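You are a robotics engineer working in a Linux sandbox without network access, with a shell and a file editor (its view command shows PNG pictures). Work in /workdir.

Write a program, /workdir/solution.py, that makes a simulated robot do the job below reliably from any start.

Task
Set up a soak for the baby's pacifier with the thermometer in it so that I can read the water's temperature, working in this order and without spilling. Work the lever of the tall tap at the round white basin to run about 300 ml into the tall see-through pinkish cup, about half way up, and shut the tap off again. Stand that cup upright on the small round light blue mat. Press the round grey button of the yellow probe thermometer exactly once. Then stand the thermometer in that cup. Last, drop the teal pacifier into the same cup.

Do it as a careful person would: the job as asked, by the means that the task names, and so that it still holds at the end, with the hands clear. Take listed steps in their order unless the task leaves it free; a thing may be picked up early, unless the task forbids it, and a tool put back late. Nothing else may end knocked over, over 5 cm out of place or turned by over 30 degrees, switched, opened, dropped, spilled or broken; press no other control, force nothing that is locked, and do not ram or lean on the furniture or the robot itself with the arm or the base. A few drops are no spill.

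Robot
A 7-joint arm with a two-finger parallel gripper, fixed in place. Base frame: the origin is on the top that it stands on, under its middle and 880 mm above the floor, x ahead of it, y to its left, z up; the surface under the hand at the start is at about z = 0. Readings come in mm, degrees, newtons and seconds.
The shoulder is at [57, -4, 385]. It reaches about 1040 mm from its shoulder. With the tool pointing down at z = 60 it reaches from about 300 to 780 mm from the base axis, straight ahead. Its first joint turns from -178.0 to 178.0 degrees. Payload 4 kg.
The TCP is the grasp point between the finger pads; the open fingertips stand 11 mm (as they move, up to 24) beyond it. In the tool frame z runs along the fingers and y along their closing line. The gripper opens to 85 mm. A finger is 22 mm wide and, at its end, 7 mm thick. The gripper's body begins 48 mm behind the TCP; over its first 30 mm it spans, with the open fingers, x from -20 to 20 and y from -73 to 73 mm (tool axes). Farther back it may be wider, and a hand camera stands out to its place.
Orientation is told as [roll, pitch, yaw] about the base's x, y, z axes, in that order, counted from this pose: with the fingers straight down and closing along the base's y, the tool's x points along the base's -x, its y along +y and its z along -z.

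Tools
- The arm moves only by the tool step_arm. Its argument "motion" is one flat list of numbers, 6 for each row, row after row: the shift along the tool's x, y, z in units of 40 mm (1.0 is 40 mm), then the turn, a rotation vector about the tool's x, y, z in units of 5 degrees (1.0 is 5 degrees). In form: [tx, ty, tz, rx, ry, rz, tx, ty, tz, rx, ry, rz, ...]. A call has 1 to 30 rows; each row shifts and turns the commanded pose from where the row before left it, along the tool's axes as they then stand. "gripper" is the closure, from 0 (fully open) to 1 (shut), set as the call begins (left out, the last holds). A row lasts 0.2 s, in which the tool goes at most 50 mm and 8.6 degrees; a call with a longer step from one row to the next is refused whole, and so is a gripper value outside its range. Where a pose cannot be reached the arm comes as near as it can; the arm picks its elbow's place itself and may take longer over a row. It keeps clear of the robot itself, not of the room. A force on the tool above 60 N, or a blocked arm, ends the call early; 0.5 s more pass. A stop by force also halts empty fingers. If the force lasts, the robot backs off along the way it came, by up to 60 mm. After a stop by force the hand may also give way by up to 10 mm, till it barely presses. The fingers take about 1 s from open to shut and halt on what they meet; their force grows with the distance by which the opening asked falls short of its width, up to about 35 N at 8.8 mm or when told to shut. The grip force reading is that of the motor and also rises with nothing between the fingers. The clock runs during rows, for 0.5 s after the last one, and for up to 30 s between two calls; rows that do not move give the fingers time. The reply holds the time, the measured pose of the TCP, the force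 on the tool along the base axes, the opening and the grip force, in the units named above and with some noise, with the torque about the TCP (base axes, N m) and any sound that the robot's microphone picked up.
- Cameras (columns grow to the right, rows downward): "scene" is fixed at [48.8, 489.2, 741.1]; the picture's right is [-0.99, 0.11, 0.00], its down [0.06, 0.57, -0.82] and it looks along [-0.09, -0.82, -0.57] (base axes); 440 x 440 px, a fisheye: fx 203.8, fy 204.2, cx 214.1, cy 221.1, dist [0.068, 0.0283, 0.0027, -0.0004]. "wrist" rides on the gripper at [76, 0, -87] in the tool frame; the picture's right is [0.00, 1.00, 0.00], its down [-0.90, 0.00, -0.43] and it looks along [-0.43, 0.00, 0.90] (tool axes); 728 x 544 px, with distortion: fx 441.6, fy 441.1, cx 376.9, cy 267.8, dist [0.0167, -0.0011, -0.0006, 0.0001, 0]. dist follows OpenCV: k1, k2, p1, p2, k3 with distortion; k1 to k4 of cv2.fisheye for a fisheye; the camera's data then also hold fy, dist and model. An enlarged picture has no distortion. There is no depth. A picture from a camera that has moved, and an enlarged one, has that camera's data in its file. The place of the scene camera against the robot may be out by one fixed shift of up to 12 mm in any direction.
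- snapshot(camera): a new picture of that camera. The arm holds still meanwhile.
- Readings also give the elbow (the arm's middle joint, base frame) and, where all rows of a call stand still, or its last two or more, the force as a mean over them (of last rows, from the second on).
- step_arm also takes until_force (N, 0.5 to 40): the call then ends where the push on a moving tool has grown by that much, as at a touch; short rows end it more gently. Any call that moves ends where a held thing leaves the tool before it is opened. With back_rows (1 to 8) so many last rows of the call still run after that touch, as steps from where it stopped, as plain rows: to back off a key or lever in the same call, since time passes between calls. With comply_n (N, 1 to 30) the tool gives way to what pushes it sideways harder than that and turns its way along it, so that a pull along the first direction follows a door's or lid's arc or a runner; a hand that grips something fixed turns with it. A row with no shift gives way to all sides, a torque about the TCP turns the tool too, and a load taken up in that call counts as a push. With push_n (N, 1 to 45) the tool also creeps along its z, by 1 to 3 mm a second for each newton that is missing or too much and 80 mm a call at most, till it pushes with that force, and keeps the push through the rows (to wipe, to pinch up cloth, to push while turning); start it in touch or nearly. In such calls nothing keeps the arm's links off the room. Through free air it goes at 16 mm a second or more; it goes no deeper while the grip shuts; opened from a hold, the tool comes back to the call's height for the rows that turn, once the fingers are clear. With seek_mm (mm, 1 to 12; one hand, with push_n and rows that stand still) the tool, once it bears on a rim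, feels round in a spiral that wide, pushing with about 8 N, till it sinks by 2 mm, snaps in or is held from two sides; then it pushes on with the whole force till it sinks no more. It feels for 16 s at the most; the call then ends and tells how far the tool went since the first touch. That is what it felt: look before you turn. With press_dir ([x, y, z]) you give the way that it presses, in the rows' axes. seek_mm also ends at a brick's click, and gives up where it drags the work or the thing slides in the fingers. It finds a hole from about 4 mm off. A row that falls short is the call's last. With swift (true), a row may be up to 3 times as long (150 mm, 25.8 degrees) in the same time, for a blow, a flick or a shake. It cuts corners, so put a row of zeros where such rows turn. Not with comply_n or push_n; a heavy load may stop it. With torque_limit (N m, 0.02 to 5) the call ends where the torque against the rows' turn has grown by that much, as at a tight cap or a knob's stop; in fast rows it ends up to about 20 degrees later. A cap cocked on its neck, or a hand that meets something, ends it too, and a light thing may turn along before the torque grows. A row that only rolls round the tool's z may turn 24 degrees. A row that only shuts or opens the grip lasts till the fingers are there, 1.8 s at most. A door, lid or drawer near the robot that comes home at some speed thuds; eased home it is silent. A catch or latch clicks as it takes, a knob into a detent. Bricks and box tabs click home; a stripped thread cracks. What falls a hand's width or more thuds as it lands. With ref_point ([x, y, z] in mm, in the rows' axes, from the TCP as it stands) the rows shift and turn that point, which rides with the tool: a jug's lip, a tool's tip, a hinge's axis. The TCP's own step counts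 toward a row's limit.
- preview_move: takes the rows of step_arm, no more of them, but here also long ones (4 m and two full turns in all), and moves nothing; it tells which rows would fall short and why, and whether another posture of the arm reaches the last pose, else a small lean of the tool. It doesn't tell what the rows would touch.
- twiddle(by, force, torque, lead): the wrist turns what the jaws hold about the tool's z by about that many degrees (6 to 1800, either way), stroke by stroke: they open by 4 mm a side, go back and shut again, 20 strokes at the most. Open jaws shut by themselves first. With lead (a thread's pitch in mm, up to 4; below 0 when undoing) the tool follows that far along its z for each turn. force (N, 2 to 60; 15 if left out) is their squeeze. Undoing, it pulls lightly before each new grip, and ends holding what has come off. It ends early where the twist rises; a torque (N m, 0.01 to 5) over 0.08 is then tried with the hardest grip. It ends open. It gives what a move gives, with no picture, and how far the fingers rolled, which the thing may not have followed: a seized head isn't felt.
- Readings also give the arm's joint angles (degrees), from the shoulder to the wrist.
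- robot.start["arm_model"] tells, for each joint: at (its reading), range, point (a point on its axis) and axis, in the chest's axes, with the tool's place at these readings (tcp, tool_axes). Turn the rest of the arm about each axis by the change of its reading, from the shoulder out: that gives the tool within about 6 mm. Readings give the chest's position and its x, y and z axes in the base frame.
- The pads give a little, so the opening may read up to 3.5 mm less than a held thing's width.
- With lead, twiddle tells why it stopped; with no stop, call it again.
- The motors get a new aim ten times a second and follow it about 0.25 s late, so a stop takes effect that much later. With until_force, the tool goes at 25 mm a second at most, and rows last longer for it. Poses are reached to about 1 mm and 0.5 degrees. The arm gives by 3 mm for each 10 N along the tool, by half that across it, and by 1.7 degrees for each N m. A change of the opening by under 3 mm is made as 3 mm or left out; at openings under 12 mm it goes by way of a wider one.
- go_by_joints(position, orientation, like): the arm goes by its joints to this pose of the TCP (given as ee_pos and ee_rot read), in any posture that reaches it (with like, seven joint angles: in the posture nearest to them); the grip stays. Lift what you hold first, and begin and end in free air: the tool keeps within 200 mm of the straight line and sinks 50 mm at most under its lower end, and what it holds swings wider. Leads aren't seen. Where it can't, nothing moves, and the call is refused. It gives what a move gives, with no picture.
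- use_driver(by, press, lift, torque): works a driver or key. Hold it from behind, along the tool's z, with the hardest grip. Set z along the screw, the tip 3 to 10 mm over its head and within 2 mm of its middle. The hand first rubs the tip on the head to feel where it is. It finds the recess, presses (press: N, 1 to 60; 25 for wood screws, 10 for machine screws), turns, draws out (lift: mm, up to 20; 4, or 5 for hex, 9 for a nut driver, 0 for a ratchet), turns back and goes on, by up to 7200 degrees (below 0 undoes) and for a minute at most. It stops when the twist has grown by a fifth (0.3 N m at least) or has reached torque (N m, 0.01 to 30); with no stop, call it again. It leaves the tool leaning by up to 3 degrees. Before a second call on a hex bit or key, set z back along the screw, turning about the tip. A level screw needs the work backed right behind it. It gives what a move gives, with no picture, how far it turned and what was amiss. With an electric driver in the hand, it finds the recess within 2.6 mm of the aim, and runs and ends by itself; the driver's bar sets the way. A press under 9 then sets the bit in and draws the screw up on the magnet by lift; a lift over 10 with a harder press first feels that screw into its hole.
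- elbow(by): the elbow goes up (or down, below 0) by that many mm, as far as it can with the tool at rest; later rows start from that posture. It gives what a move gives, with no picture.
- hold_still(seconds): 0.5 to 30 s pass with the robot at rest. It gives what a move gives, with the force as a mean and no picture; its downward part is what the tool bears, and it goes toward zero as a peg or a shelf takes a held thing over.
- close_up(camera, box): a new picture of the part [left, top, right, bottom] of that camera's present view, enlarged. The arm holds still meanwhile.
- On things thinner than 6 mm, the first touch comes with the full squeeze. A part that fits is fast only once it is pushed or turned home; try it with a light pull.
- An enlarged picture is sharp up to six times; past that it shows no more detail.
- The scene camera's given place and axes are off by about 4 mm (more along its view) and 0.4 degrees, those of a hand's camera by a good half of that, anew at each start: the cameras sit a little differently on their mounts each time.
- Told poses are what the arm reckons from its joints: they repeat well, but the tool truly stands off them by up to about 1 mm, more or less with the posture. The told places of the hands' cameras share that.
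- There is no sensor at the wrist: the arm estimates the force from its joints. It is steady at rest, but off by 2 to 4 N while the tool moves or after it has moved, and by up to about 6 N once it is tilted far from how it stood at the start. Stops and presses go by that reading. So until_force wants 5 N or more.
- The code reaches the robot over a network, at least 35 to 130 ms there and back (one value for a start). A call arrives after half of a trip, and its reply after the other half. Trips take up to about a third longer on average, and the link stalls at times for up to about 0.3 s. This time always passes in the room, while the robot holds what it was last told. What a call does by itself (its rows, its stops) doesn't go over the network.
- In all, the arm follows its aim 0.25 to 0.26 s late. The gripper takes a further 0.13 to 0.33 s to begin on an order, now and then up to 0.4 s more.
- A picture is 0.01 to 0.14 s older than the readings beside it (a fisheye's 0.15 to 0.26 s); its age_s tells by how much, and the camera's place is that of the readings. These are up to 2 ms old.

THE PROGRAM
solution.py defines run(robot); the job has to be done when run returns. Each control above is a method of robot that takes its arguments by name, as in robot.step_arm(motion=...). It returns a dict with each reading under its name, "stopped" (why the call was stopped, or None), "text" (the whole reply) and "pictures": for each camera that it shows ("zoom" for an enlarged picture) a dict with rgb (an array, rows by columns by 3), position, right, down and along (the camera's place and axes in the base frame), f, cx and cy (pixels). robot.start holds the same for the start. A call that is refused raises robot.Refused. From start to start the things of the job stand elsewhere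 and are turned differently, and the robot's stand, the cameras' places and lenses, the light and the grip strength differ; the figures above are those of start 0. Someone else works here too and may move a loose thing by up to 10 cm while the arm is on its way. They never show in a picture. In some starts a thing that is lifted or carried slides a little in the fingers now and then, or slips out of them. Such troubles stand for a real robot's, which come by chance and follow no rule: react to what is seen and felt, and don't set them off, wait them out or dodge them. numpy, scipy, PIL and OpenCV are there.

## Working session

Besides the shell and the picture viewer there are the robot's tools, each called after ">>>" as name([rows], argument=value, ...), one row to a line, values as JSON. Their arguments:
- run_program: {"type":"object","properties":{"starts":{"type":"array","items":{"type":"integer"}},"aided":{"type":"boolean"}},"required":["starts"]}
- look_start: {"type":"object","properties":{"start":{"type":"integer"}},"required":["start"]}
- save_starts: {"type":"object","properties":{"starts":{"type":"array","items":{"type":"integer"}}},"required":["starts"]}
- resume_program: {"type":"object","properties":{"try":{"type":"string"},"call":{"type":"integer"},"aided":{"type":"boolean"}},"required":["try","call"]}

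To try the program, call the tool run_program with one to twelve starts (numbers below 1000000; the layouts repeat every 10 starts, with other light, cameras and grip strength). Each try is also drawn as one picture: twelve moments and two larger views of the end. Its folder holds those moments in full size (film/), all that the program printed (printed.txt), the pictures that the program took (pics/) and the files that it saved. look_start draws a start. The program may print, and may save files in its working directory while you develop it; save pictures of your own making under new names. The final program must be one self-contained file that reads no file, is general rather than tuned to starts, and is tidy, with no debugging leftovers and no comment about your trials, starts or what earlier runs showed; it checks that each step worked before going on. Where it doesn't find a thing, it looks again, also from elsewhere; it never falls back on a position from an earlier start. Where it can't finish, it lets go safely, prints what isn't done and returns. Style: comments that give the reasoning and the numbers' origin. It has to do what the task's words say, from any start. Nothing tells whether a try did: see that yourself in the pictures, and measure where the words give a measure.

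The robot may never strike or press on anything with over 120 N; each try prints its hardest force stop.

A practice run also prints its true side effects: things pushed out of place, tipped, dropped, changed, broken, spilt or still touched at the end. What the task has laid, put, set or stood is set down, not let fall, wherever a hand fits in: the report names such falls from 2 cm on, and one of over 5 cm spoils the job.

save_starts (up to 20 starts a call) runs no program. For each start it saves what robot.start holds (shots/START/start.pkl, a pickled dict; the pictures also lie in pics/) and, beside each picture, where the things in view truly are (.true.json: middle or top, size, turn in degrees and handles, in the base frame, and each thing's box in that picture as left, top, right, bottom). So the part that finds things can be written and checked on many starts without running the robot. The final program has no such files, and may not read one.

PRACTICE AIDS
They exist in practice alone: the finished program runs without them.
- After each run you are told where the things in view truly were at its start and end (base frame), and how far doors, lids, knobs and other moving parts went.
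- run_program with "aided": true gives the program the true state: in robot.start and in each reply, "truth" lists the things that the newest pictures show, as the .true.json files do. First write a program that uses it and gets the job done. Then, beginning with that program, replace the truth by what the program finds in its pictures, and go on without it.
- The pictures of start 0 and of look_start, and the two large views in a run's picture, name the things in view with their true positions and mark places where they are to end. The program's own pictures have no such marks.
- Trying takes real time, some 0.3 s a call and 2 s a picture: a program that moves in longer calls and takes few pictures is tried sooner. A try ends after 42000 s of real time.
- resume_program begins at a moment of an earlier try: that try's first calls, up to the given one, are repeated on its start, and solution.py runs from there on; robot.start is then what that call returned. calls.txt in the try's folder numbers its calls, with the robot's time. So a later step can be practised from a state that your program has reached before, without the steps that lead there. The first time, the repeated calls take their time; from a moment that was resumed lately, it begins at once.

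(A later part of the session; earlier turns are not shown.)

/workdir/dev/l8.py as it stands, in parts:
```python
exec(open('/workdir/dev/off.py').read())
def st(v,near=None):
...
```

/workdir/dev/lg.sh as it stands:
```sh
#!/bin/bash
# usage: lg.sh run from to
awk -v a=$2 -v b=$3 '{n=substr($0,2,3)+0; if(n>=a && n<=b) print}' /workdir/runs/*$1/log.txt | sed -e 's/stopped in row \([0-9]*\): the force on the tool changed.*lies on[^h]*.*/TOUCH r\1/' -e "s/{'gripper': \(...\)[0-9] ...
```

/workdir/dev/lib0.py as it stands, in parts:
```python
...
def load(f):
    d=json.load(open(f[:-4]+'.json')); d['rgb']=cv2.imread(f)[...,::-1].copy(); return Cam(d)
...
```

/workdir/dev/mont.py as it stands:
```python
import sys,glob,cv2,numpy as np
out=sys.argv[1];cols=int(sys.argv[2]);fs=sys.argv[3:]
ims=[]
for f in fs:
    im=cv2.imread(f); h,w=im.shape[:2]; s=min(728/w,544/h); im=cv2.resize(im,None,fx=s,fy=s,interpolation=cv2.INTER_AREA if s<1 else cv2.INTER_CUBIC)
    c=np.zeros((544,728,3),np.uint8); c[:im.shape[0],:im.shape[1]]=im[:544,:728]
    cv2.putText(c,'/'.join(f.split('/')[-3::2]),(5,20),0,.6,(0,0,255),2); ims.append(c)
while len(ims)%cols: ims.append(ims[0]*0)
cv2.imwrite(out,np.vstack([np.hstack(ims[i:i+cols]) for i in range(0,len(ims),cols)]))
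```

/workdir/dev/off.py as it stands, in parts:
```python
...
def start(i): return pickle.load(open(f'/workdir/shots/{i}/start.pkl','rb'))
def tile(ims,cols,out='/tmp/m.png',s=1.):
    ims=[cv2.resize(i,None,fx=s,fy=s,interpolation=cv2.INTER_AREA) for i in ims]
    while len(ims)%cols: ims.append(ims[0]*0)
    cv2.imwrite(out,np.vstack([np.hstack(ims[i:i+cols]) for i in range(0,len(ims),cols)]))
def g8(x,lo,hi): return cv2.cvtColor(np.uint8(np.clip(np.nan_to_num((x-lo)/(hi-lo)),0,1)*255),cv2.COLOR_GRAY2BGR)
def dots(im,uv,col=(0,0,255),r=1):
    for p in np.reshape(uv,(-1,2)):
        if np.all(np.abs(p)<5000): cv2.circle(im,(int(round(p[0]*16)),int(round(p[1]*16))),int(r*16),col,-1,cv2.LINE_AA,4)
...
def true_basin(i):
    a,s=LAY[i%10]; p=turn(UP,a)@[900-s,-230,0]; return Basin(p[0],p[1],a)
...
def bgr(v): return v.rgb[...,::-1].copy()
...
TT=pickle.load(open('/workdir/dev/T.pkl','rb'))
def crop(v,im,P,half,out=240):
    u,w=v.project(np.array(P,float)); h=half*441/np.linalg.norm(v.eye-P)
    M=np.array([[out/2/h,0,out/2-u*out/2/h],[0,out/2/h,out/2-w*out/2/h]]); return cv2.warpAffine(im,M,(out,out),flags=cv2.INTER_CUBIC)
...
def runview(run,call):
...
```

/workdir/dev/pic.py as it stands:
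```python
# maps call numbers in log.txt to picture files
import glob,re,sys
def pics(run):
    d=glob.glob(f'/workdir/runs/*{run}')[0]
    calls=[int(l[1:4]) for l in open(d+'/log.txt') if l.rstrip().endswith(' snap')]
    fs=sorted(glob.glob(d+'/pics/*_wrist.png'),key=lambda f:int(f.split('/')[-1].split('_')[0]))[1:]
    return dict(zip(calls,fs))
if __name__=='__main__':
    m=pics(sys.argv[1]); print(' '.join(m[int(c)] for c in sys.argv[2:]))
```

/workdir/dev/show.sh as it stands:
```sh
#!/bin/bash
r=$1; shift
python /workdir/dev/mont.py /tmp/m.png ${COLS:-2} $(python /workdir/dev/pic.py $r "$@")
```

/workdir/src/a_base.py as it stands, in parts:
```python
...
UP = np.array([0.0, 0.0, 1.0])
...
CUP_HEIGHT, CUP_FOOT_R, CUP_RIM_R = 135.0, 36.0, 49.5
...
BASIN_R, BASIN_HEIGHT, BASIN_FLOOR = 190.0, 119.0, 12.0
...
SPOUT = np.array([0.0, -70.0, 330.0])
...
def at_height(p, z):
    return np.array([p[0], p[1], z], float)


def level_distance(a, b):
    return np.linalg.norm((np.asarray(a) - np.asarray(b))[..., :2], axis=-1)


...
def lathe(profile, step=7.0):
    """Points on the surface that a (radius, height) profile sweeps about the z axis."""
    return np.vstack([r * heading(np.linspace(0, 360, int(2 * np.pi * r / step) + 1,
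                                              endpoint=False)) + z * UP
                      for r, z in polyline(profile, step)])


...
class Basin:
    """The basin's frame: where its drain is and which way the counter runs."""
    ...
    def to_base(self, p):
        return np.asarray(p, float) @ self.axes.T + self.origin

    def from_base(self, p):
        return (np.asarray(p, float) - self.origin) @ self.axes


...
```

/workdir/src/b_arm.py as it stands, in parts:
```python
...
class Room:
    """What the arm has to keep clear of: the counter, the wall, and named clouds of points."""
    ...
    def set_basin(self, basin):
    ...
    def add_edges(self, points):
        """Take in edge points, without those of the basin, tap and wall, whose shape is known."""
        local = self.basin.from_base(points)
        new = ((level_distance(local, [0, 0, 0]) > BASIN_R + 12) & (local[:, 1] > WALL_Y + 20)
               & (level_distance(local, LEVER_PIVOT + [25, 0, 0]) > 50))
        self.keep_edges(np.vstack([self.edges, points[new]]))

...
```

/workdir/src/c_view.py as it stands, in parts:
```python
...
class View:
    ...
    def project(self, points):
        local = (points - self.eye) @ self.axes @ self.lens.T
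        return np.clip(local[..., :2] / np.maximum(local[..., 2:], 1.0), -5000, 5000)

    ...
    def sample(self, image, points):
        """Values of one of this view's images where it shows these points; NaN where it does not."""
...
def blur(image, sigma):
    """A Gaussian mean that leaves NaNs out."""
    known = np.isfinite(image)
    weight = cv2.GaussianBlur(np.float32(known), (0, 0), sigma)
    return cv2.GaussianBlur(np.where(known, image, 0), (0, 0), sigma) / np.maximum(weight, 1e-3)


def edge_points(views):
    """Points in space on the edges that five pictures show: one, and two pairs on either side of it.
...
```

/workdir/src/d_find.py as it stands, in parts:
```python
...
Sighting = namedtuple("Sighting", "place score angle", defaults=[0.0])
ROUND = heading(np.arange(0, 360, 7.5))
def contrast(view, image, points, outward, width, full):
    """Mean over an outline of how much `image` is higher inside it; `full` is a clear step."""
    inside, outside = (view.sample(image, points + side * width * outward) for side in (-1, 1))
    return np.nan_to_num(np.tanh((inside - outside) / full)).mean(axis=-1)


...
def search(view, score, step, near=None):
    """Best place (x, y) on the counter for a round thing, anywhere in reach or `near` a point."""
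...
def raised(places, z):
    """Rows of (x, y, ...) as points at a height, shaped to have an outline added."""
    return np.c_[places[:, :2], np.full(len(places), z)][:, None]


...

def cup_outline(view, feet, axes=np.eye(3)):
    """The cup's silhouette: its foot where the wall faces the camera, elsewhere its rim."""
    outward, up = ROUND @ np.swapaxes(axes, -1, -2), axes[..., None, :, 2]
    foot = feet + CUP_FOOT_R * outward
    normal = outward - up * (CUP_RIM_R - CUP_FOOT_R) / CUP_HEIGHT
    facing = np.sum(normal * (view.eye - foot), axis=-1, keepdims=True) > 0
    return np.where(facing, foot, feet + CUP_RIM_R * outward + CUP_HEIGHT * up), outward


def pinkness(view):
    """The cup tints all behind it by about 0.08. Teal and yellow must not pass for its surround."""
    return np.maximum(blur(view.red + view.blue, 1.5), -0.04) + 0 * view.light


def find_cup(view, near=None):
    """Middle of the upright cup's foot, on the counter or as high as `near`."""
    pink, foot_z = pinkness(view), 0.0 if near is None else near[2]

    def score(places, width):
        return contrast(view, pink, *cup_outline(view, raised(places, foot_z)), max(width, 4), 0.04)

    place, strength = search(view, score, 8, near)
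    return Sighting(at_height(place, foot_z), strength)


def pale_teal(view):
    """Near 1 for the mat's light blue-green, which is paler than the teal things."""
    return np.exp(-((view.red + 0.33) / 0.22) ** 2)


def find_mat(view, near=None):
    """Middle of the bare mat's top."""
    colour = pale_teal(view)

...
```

View /tmp/m1.png

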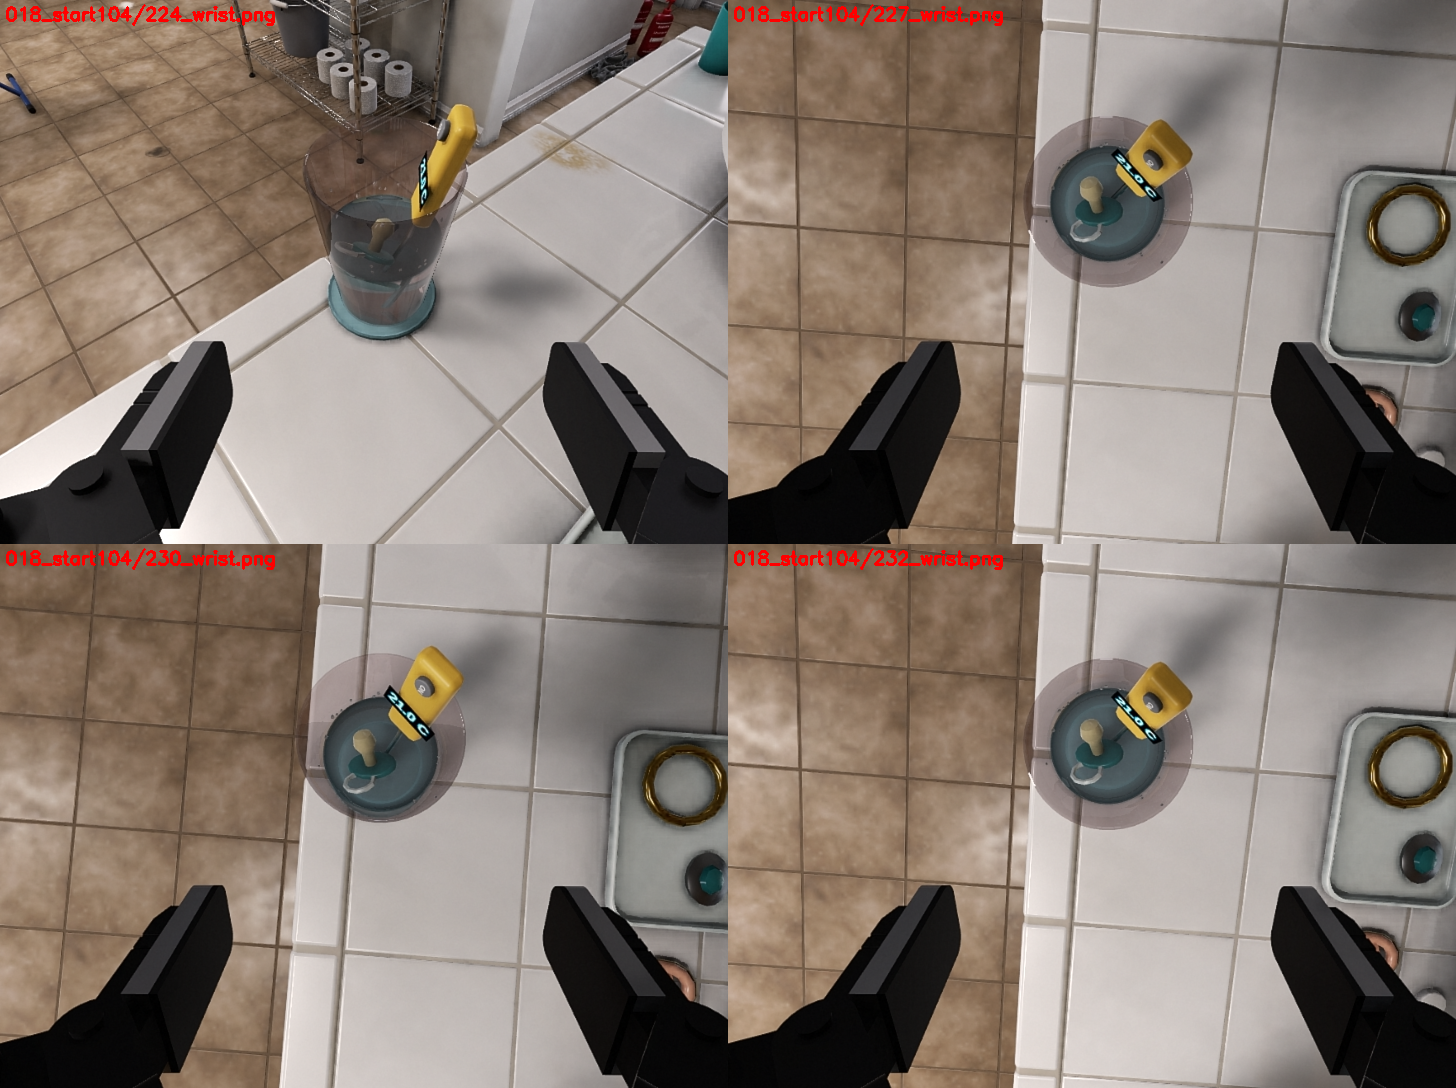

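View /tmp/m.png

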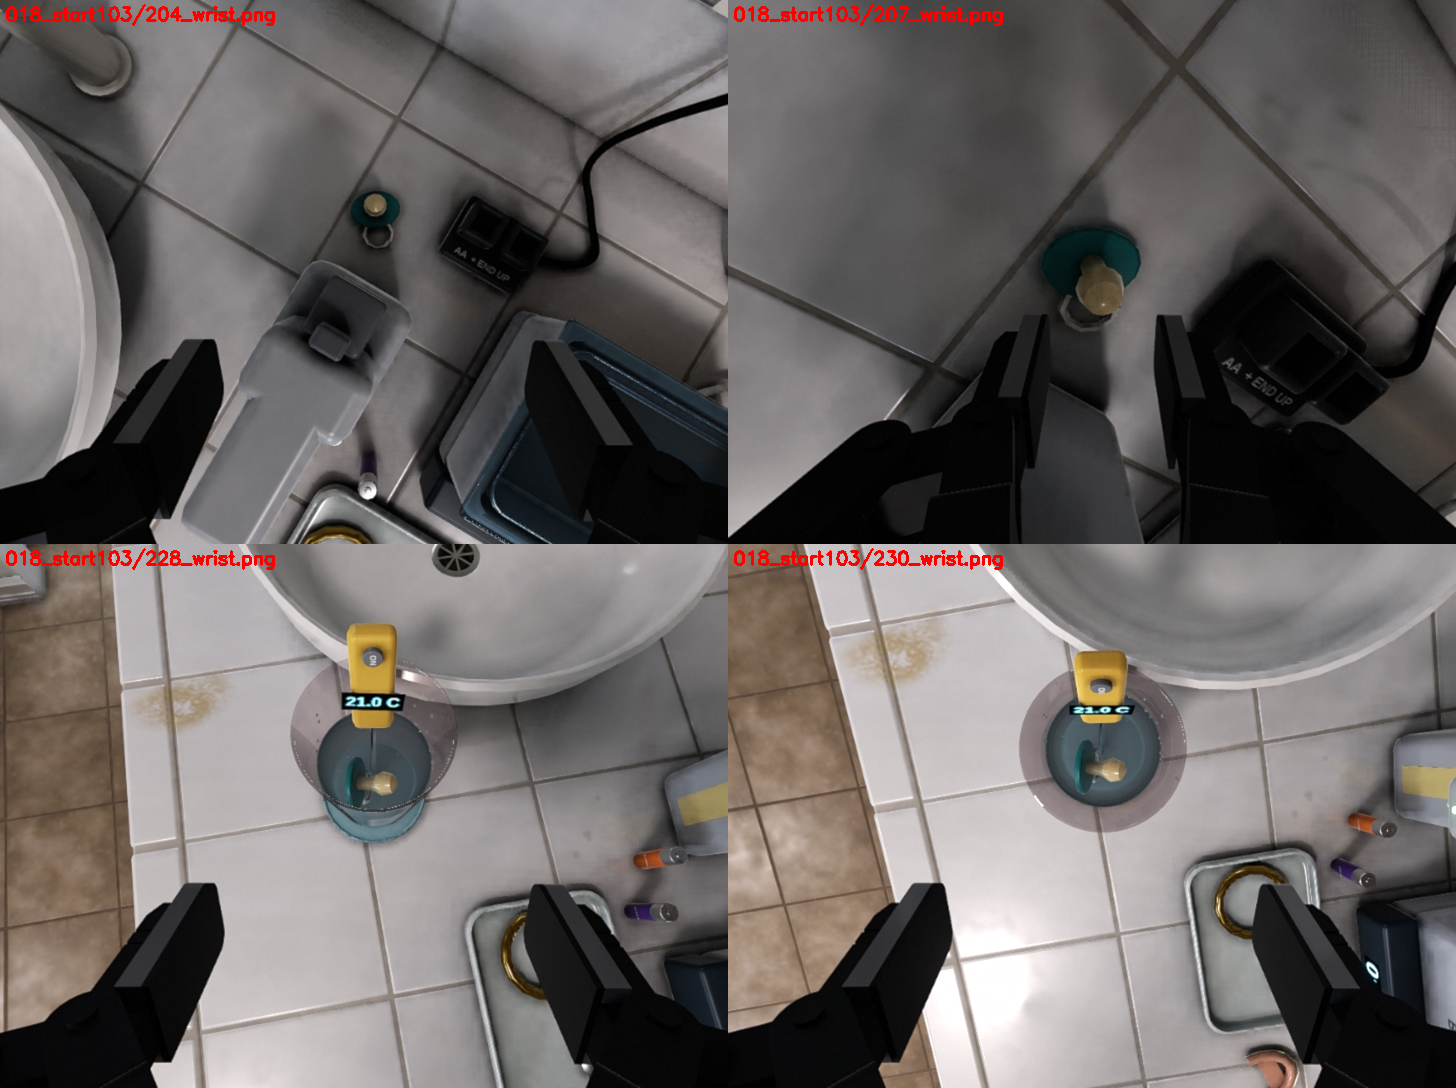

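```bash
cd /workdir; cat >> dev/off.py <<'EOF'
def runlog(run): return open(glob.glob(f'/workdir/runs/*{run}/log.txt')[0]).read().splitlines()
def runroom(run):
    L=runlog(run); end=[int(l[1:4]) for l in L if '> fill_cup' in l][0]
    m=[re.search(r'Basin\(\[(.*?)\], (.*?)\)',l) for l in L if 'fit_basin' in l][-1]
    b=Basin(*map(float,m.group(1).split()),float(m.group(2)))
    cs=[c for c in pics(run) if c<=end][-15:]
    room=Room(); room.set_basin(b); V=[runview(run,c) for c in cs]
    for k in range(3):
        vs=V[5*k:5*k+5]; room.add_edges(edge_points([vs[i] for i in (0,1,3,2,4)]))
    room.floor=0; return room,V
def topmap(room,extra=(),s=1.3):
    im=np.full((int(800*s),int(1000*s),3),255,np.uint8)
    def px(P): L=room.basin.from_base(P); return np.c_[(L[:,0]+800)*s,(400-L[:,1])*s]
    for p,u in zip(room.edges,px(room.edges)):
        c=cv2.applyColorMap(np.uint8([[min(p[2],250)]]),cv2.COLORMAP_JET)[0,0]; cv2.circle(im,(int(u[0]),int(u[1])),3,[int(x) for x in c],-1)
    dots(im,px(room.basin.to_base(BASIN_R*ROUND)),(0,0,0),1)
    for P in extra: dots(im,px(np.array(P)),(255,0,255),1.5)
    return im
EOF
cat > dev/l9.py <<'EOF'
exec(open('/workdir/dev/off.py').read())
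room,V=runroom('103')
s=pickle.load(open('shots/3/start.pkl','rb'))
T=json.load(open('shots/3/pics/000_wrist.true.json')) if os.path.exists('shots/3/pics/000_wrist.true.json') else None
print([t for t in (T if isinstance(T,list) else T['things']) if 'dispens' in t['name'] or 'cover' in t['name']])
v=V[0]; im=bgr(v)
E=edge_points([V[i] for i in (0,1,3,2,4)])
for p,u in zip(E,v.project(E)):
    c=cv2.applyColorMap(np.uint8([[min(p[2],250)]]),cv2.COLORMAP_JET)[0,0]; cv2.circle(im,(int(u[0]),int(u[1])),1,[int(x) for x in c],-1)
tm=topmap(room,[[[767,69,0]]],1.)[100:]
cv2.imwrite('/tmp/m.png',np.hstack([cv2.resize(im,(937,700)),tm[:,200:900]]))
EOF
ls shots/3/pics; python dev/l9.py
```

```text
000_scene.json
000_scene.png
000_scene.true.json
000_wrist.json
000_wrist.png
000_wrist.true.json
[]
```

View /tmp/m.png

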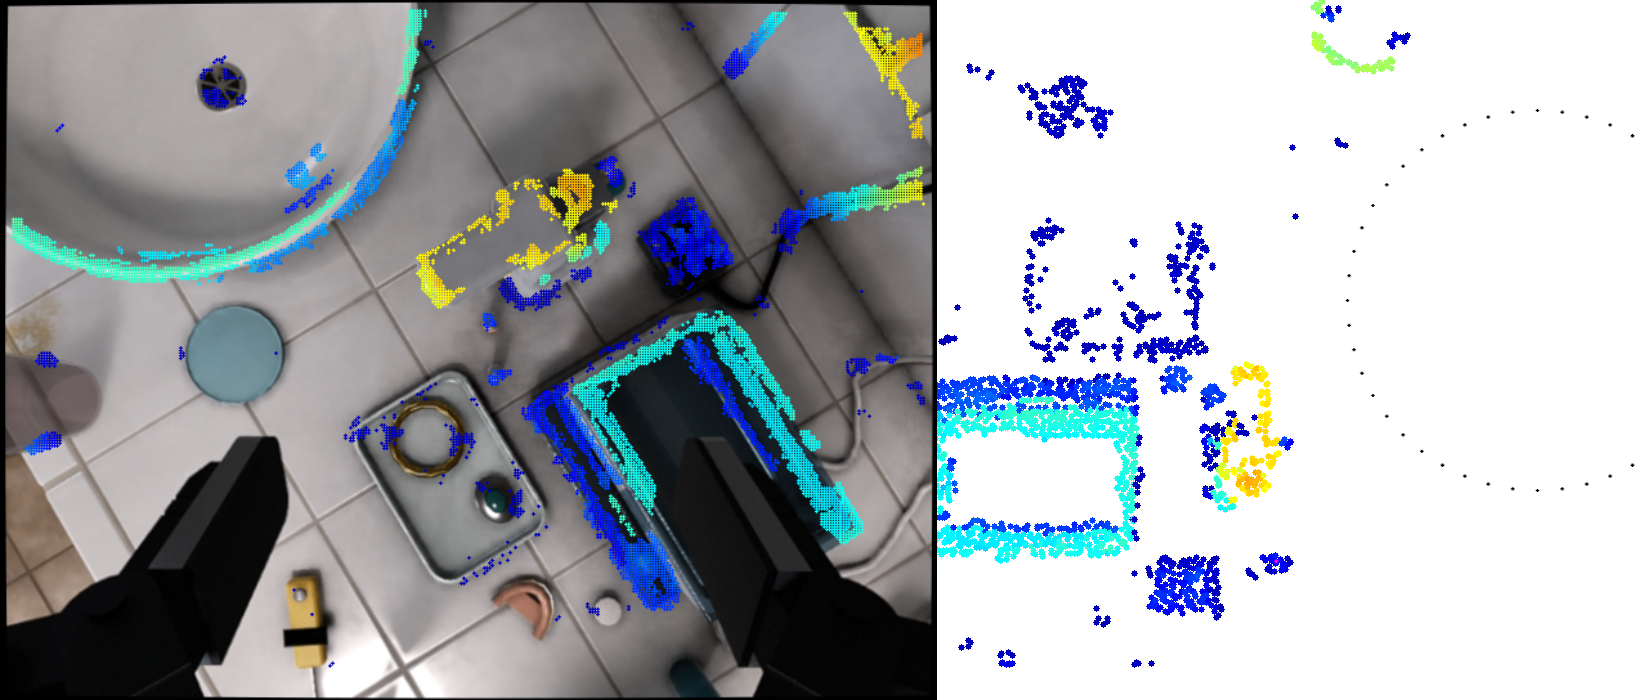

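```bash
cd /workdir; dev/lg.sh 101 125 230 | grep -v "snap\|reach look\|> locate\|< locate\|g0.0"; python dev/pic.py 101 $(grep " snap" runs/018_start101/log.txt | tail -8 | cut -c2-4)
```

```text
[125 259.3] step 11 p [ 562.2 -118.7 156. ] w 8.1 F [ 1.4 2.1 -1.3] 
[125 259.3] > set_down (([ 561.5 -117.9 131. ], arr(3, 3)))
[126 262.0] step 12 {'until_force': 6} p [ 561.3 -117.6 131.7] w 8.1 F [ 0.9 2.7 -0.5] TOUCH r11
[126 262.0] > release ((([ 561.5 -117.9 206. ], arr(3, 3))))
[127 264.0] step 2 g0.5 p [ 561.5 -117.6 131.6] w 38.4 F [0.9 3.1 2.7] 
[128 265.4] step 4 p [ 560.7 -117.8 206.3] w 38.4 F [1.1 1.3 0.8] 
[128 265.4] > mat_under_cup ()
[129 269.1] go_b p [ 433.7 -123.7 304.1] w 38.4 F [ 0.8 1.9 -0.5] q [-22 4 -2 134 -11 12 14] 
[131 270.9] < find_cup S([ 534. -152.4 4. ], 0.63, 0.0) 
[131 270.9] < find_mat_under S([ 532.9 -151.3 4. ], 0.95, 0.0) 
[131 270.9] < mat_under_cup S([ 532.9 -151.3 4. ], 0.95, 0.0) 
[131 270.9] > press_button ()
[131 270.9] > come_over (thermometer, function, 52)
[132 273.5] go_b p [415.7 15.6 191.8] w 84.9 F [1.6 3.3 1.8] q [ 3 22 0 131 0 17 0] 
[133 273.5] < find_thermometer S([440.7 15.7 7. ], 0.95, 282.9) 
[134 276.6] go_b p [424.1 86.9 86.3] w 84.9 F [3.8 1.3 3. ] q [ 7 43 -8 121 17 18 29] 
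[135 278.4] step 2 g0.3 p [424.2 86.6 87. ] w 51.5 F [3.4 1.1 2.5] 
[135 278.4] < reach the thermometer way 12 of 36 cost 3.0 gap [60.] cpu 0.4
[136 278.4] < find_thermometer S([341.5 -27. 7. ], 0.56, 258.4) 
[137 281.2] go_b p [358. -28.7 193.3] w 51.5 F [0.3 2.3 0.8] q [ -4 22 2 129 -1 32 2] 
[139 283.0] < find_thermometer S([339.5 -27.5 7. ], 0.80, 256.6) 
[140 286.4] go_b p [356.3 44. 87. ] w 85.2 F [1.6 2.5 3.8] q [ 4 40 -6 134 33 7 35] 
[141 288.2] step 2 g0.3 p [356.4 43.8 87. ] w 52.4 F [1.5 1.7 4.1] 
[141 288.2] < reach the thermometer way 0 of 36 cost 0.0 gap [60.] cpu 0.4
[142 288.2] < find_thermometer S([336.8 -25.8 7. ], 0.93, 253.9) 
[143 289.3] step 1 p [357.2 43.4 87. ] w 52.4 F [2.6 2. 2.7] 
[143 289.3] < come_over (([357. 44.3 87. ], arr(3, 3)), ([357. 44.3 42. ], arr(3, 3))) cpu 3.0
[143 289.3] < display_is_lit False 
[144 291.1] step 2 g1.0 p [357. 43.9 87. ] w 0.0 F [3.3 2.1 3.2] 
[145 292.5] step 4 p [357.3 44.2 50. ] w 0.0 F [1.9 2.2 4.5] 
[146 297.3] step 19 {'until_force': 10, 'back_rows': 4} p [356.7 43.8 58.3] w 0.0 F [3. 2.7 2.6] heard: click
[147 298.2] step 2 p [356.9 44.6 87. ] w 0.0 F [1.8 1.9 2.5] 
[148 300.2] step 2 g0.3 p [357.7 44.6 86.2] w 52.1 F [-0.2 2.5 2. ] 
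[149 300.2] < find_thermometer S([336.9 -26.1 7. ], 0.94, 253.8) 
[149 300.2] < display_is_lit True 
[149 300.2] > stand_thermometer (False)
[149 300.2] > lower_thermometer ()
[149 300.2] > take (thermometer, function, 52)
[149 300.2] > come_over (thermometer, function, 52)
[150 303.2] go_b p [352.8 -27.9 193.3] w 52.1 F [1.7 1.2 2.3] q [ -5 21 1 129 -1 32 2] 
[152 305.3] < find_thermometer S([339.1 -27.3 7. ], 0.83, 256.1) 
[153 308.2] go_b p [357.5 45.8 78. ] w 85.2 F [1.4 3.7 3.4] q [ 24 44 3 127 31 20 25] 
[154 309.8] step 2 g0.3 p [357.6 46.1 77.8] w 52.1 F [1.2 3.9 3. ] 
[154 309.8] < reach the thermometer way 0 of 7 cost 0.0 gap [60.] cpu 0.2
[155 309.8] < find_thermometer S([336.7 -26.5 7. ], 0.93, 254.0) 
[156 310.9] step 1 p [358. 46.4 79.1] w 52.1 F [1.4 4.6 1.9] 
[156 310.9] < come_over (([357.5 46.2 78.2], arr(3, 3)), ([357.5 46.2 28.2], arr(3, 3))) 
[157 313.7] step 11 {'until_force': 8} p [356.9 45.7 27. ] w 52.1 F [1.3 3.8 4.2] 
[158 315.3] step 2 g1.0 p [356.8 45.7 27.1] w 27.9 F [1.3 3.8 4.1] 
[158 315.3] < take ([-67.1 0.5 38.9], arr(3, 3)) 
[160 316.6] step 3 p [357.8 46.3 78.4] w 27.9 F [0.7 2.6 3.4] 
[161 321.0] go_b p [ 435.8 -124.5 303.8] w 27.9 F [3.1 2.1 0.8] q [-23 4 -3 134 -10 11 13] 
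[162 321.0] < find_cup S([ 531.9 -150.7 4. ], 0.64, 0.0) 
[163 321.0] < fit_held_thermometer (([ 397.2 -114. 233.7], arr(3, 3)), 0.85) 
[164 329.0] go_b p [ 596.1 -131.6 428.5] w 27.9 F [ 0.9 3.2 -1.2] q [ -3 14 -8 128 -59 -42 20] 
[165 331.4] go_b p [ 529.8 -146.2 337.7] w 27.9 F [2.9 2.9 2.2] q [ 14 34 -6 126 -86 -71 22] 
[165 331.4] < reach the cup way 12 of 22 cost 5.6 gap [60.] cpu 0.5
[166 331.4] < fit_held_thermometer (([ 536.6 -159.1 257.4], arr(3, 3)), 0.88) 
[167 333.5] step 1 {'until_force': 7} p [ 530.5 -146.2 339. ] w 27.9 F [1.2 2.7 0.8] 
[168 333.5] < fit_held_thermometer (([ 536.9 -158.8 257.5], arr(3, 3)), 0.87) 
[169 341.2] step 28 {'until_force': 7} p [ 529.3 -144.2 199.6] w 27.9 F [1.4 1.6 2.8] 
[170 341.2] < fit_held_thermometer (([ 536.2 -157.1 119.6], arr(3, 3)), 0.88) 
[171 345.0] step 9 {'until_force': 7} p [ 539.7 -163.3 176.2] w 27.9 F [1. 1.5 1.7] 
[171 345.0] > release ((([ 515.9 -120.6 246. ], arr(3, 3)), ([ 515.9 -120.6 286. ], arr(3, 3))))
[172 346.4] step 2 g0.3 p [ 539.6 -163.4 176.2] w 52.1 F [1.1 1.6 2.2] 
[173 347.9] step 5 p [ 516. -119.8 245.9] w 52.1 F [0.9 2.2 0.9] 
[174 349.1] step 3 p [ 515.9 -120.9 286.3] w 52.1 F [0.8 1.9 0. ] 
[174 349.1] > thermometer_in_cup ()
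[175 351.2] go_b p [448.5 -2.1 208.3] w 52.1 F [-0.3 2. 0.7] q [ 37 49 -8 125 -104 -70 4] 
[178 356.9] go_b p [626. 54.8 231. ] w 85.2 F [4.7 4. 1.6] q [ 8 32 -5 120 -52 -19 4] 
[179 360.2] go_b p [ 487.2 -138.6 298. ] w 85.2 F [0.7 1.6 2.7] q [-19 15 0 114 -2 33 4] 
[180 360.2] < coloured_points arr(775, 3) 
[180 360.2] < thermometer_in_cup arr(775, 3) 
[180 360.2] > drop_pacifier (False)
[180 360.2] > lower_pacifier ()
[180 360.2] > take (pacifier, function, 32)
[180 360.2] > come_over (pacifier, function, 32)
[181 362.2] go_b p [504. -52.2 210.2] w 85.2 F [0.1 1.8 2.5] q [ -8 26 -2 119 1 20 0] 
[182 362.2] < find_pacifier S([545.9 -56.7 26. ], 0.95, 69.7) 
[183 366.9] go_b p [589.4 38.6 216.6] w 85.2 F [0.2 0.6 1.7] q [ 2 34 -6 100 15 33 19] 
[184 368.7] go_b p [552.7 -50.4 79.8] w 85.2 F [3.5 4.1 3.8] q [-4 54 -4 88 15 46 34] 
[185 370.7] step 2 g0.6 p [552.7 -50.5 79.7] w 31.6 F [3.5 4. 3.7] 
[185 370.7] < reach the pacifier way 1620 of 2520 cost 4.6 gap [25.] cpu 2.4
[186 370.7] < find_pacifier S([547.4 -54.7 26. ], 0.77, 99.8) 
[187 372.1] step 1 p [554.1 -47.6 79.9] w 31.6 F [3.5 3.6 3.7] 
[187 372.1] < come_over (([554.2 -48. 79.8], arr(3, 3)), ([549. -53.1 38.4], arr(3, 3))) cpu 4.0
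[188 374.4] step 9 {'until_force': 8} p [548.9 -52.5 37.8] w 31.6 F [-0.2 3.6 3.6] 
[189 376.0] step 2 g1.0 p [549.1 -53. 38.2] w 12.4 F [0.6 3.4 2.6] 
[189 376.0] < take ([-0.2 0.1 12.4], arr(3, 3)) cpu 4.0
[190 376.7] step 1 p [548.1 -53.2 46.5] w 12.4 F [0.2 3.5 1.4] 
[191 377.7] step 2 p [554.6 -47. 79.5] w 12.4 F [1.1 3.9 3.1] 
[192 380.4] go_b p [492.8 7. 263.4] w 12.4 F [3.7 1.7 0.7] q [-10 18 -9 119 -4 27 16] 
[193 382.0] go_b p [ 433.6 -123.3 304. ] w 12.4 F [1.1 2.6 0.1] q [-23 4 -2 134 -11 12 15] 
[194 382.0] < find_cup S([ 534.3 -151.8 4. ], 0.53, 0.0) 
[194 382.0] > thermometer_in_cup ()
[195 383.5] go_b p [ 461.2 -130.6 288.3] w 12.4 F [-0.1 2.5 2.5] q [-18 10 1 128 -5 15 8] 
[197 385.7] go_b p [ 489.8 -138.8 297.7] w 12.4 F [2. 1.1 2.5] q [-19 16 -1 113 -1 34 4] 
[198 385.7] < coloured_points arr(1071, 3) 
[198 385.7] < thermometer_in_cup arr(1071, 3) 
[199 390.1] go_b p [ 531.8 -144.6 262.7] w 12.4 F [1.7 2.8 1.7] q [-18 35 8 86 -15 65 -56] 
[199 390.1] < reach the cup way 55 of 90 cost 4.1 gap [55.] cpu 0.5
[200 394.7] step 20 {'until_force': 7} p [ 532.1 -145.8 163.1] w 12.4 F [1. 1.1 3.8] 
[200 394.7] > release ((([ 531.5 -144.6 263.2], arr(3, 3)), ([ 531.8 -144.6 262.7], arr(3, 3))))
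[201 396.3] step 2 g0.6 p [ 532. -145.7 163.2] w 31.9 F [0.8 2. 4.1] 
[202 398.0] step 6 p [ 531.8 -145.1 263.6] w 31.9 F [2.1 4.3 1.9] 
[202 398.0] > pacifier_in_cup ()
[203 402.2] go_b p [ 460.6 -131.2 288.7] w 31.9 F [2.1 3.2 1. ] q [-25 10 -6 128 -1 16 4] 
[206 406.0] go_b p [ 489.4 -138.9 298. ] w 85.2 F [1.2 3.3 0.3] q [-20 16 -1 113 -1 33 4] 
[207 406.0] < coloured_points arr(725, 3) 
[207 406.0] < pacifier_in_cup True 
[207 406.0] real 1679
/workdir/runs/018_start101/pics/229_wrist.png /workdir/runs/018_start101/pics/231_wrist.png /workdir/runs/018_start101/pics/235_wrist.png /workdir/runs/018_start101/pics/244_wrist.png /workdir/runs/018_start101/pics/246_wrist.png /workdir/runs/018_start101/pics/248_wrist.png /workdir/runs/018_start101/pics/256_wrist.png /workdir/runs/018_start101/pics/258_wrist.png
```

```bash
cd /workdir; COLS=3 dev/show.sh 101 177 180 196 198 205 207
```

```text
(no output)
```

View /tmp/m.png

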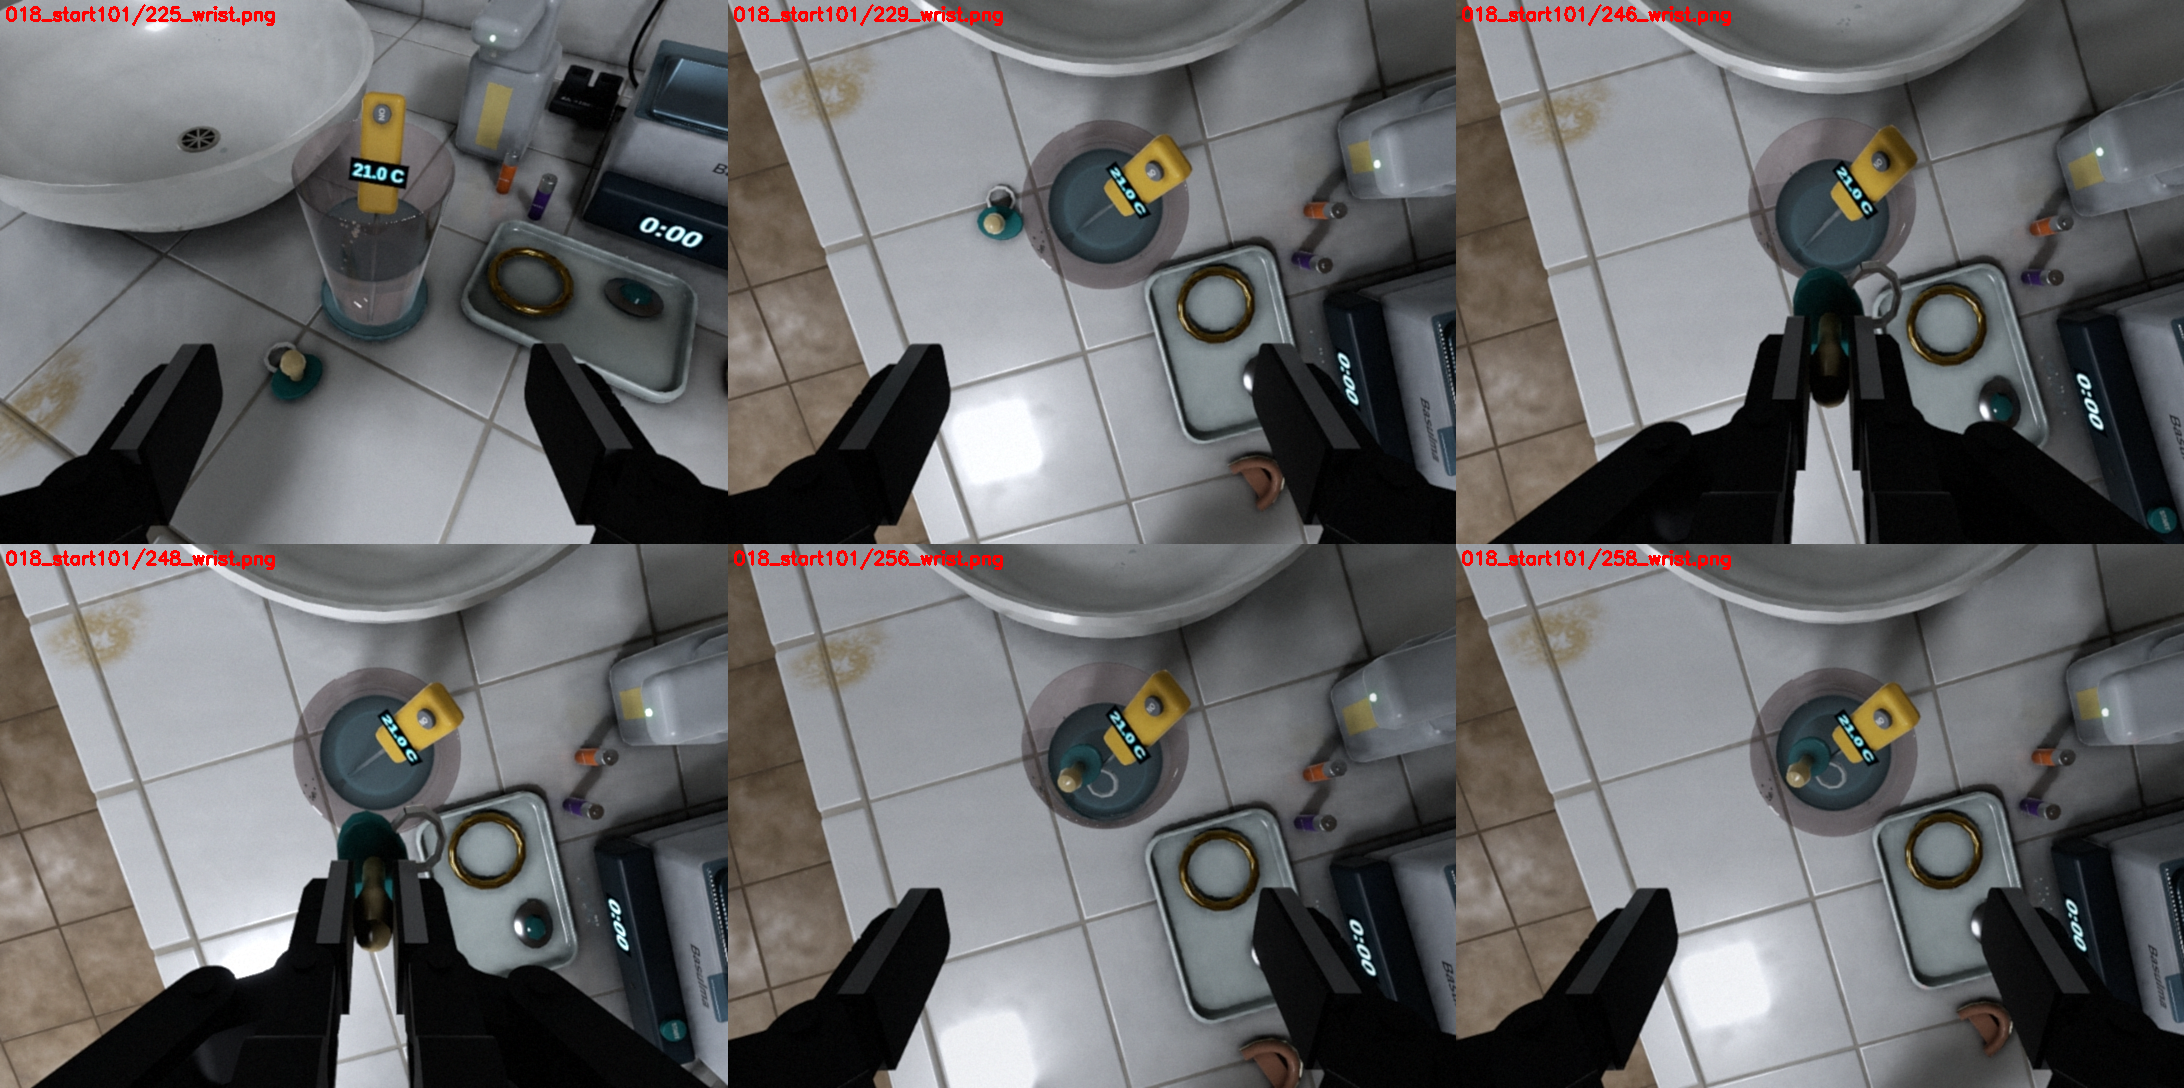

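```bash
cd /workdir; python - <<'EOF'
p='src/d_find.py'
s=open(p).read()
old=s[s.index("def pinkness"):s.index("def pale_teal")]
new='''def find_cup(view, near=None):
    """Middle of the upright cup's foot, on the counter or as high as `near`.

    The cup tints what is behind it pink by 0.05 to 0.15; the room's other pink things have 0.3.
    """
    # Teal and yellow are levelled off, so that they do not pass for the cup's surround.
    pink = np.maximum(blur(view.red + view.blue, 1.5), -0.04) + 0 * view.light
    foot_z = 0.0 if near is None else near[2]

    def score(places, width):
        feet = raised(places, foot_z)
        too_pink = (view.sample(pink, feet + lathe([(25, 10), (30, 120)], 40)) > 0.21).mean(axis=1)
        return contrast(view, pink, *cup_outline(view, feet), max(width, 4), 0.04) - too_pink

    place, strength = search(view, score, 8, near)
    return Sighting(at_height(place, foot_z), strength)


'''
s=s.replace(old,new)
old=s[s.index("def cup_outline"):s.index("def find_cup")]
new='''def cup_outline(view, feet):
    """The cup's silhouette: its foot where the wall faces the camera, elsewhere its rim."""
    foot = feet + CUP_FOOT_R * ROUND
    normal = ROUND - UP * (CUP_RIM_R - CUP_FOOT_R) / CUP_HEIGHT
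    facing = np.sum(normal * (view.eye - foot), axis=-1, keepdims=True) > 0
    return np.where(facing, foot, feet + CUP_RIM_R * ROUND + CUP_HEIGHT * UP)


'''
s=s.replace(old,new)
s=s.replace("*cup_outline(view, feet), max","cup_outline(view, feet), ROUND, max")
open(p,'w').write(s)
EOF
cat > dev/l10.py <<'EOF'
exec(open('/workdir/dev/off.py').read())
from multiprocessing import Pool
def one(r):
    i=int(r[-1]); T=np.array(TT[i]['measuring cup']); M=np.array(TT[i]['drip mat']); S=true_basin(i).to_base(SPOUT)
    tr,fa=[],[]
    for c in list(pics(r))[3::2]:
        v=runview(r,c); s=find_cup(v)
        (tr if min(level_distance(s.place,T),level_distance(s.place,M),level_distance(s.place,S)-20)<15 else fa).append((round(float(s.score),2),c))
    return r,sorted(tr)[::-1],sorted(fa)[::-1][:5]
for r,tr,fa in Pool(2).map(one,['101','102','103','104','105','017_start0']): print(r,'true',[t[0] for t in tr],'false',fa)
EOF
time python dev/l10.py
```

```text
101 true [0.83, 0.79, 0.78, 0.77, 0.76, 0.75, 0.71, 0.7, 0.7, 0.68, 0.63, 0.6, 0.41, 0.4, 0.35] false [(0.43, 44), (0.4, 39), (0.38, 123), (0.38, 35), (0.35, 170)]
102 true [0.9, 0.8, 0.61, 0.41, 0.41, 0.4] false [(0.49, 67), (0.48, 134), (0.47, 55), (0.46, 61), (0.36, 73)]
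103 true [0.9, 0.83, 0.78, 0.78, 0.78, 0.76, 0.65, 0.64, 0.63, 0.63, 0.62, 0.59, 0.59, 0.56, 0.4, 0.38] false [(0.44, 104), (0.43, 34), (0.42, 38), (0.3, 159), (0.27, 172)]
104 true [0.93, 0.82, 0.82, 0.81, 0.81, 0.77, 0.67, 0.65, 0.65, 0.58, 0.56, 0.51, 0.45, 0.41, 0.39, 0.23, 0.22] false [(0.39, 148), (0.34, 38), (0.33, 20), (0.32, 42), (0.3, 34)]
105 true [0.91, 0.88, 0.86, 0.83, 0.79, 0.79, 0.74, 0.7, 0.69, 0.68, 0.67, 0.6, 0.6] false [(0.35, 146), (0.35, 114), (0.33, 104), (0.33, 16), (0.33, 12)]
017_start0 true [0.87, 0.79, 0.76, 0.75, 0.74, 0.73, 0.72, 0.72, 0.6, 0.6, 0.6, 0.58, 0.51, 0.41, 0.39] false [(0.33, 114), (0.32, 38), (0.31, 144), (0.3, 34), (0.29, 104)]
real	0m28.820s
user	0m53.571s
sys	0m0.880s
```

```bash
cd /workdir; cat > dev/l11.py <<'EOF'
exec(open('/workdir/dev/off.py').read())
ims=[]
for r,cs,foot in (('101',(180,207),[533,-152,4]),('103',(170,196),[527,369,4]),('104',(160,189),[518,41,4]),('017_start0',(172,199),[629,-34,4])):
    for c in cs:
        v=runview(r,c); P=np.array(foot,float)+70*UP
        ims.append([crop(v,x,P,65,200) for x in (bgr(v),g8(-v.red,0,1),g8(-v.blue,0,1),g8(v.light,-2,0.3))])
tile([im[k] for k in range(4) for im in ims],8)
EOF
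python dev/l11.py
```

```text
(no output)
```

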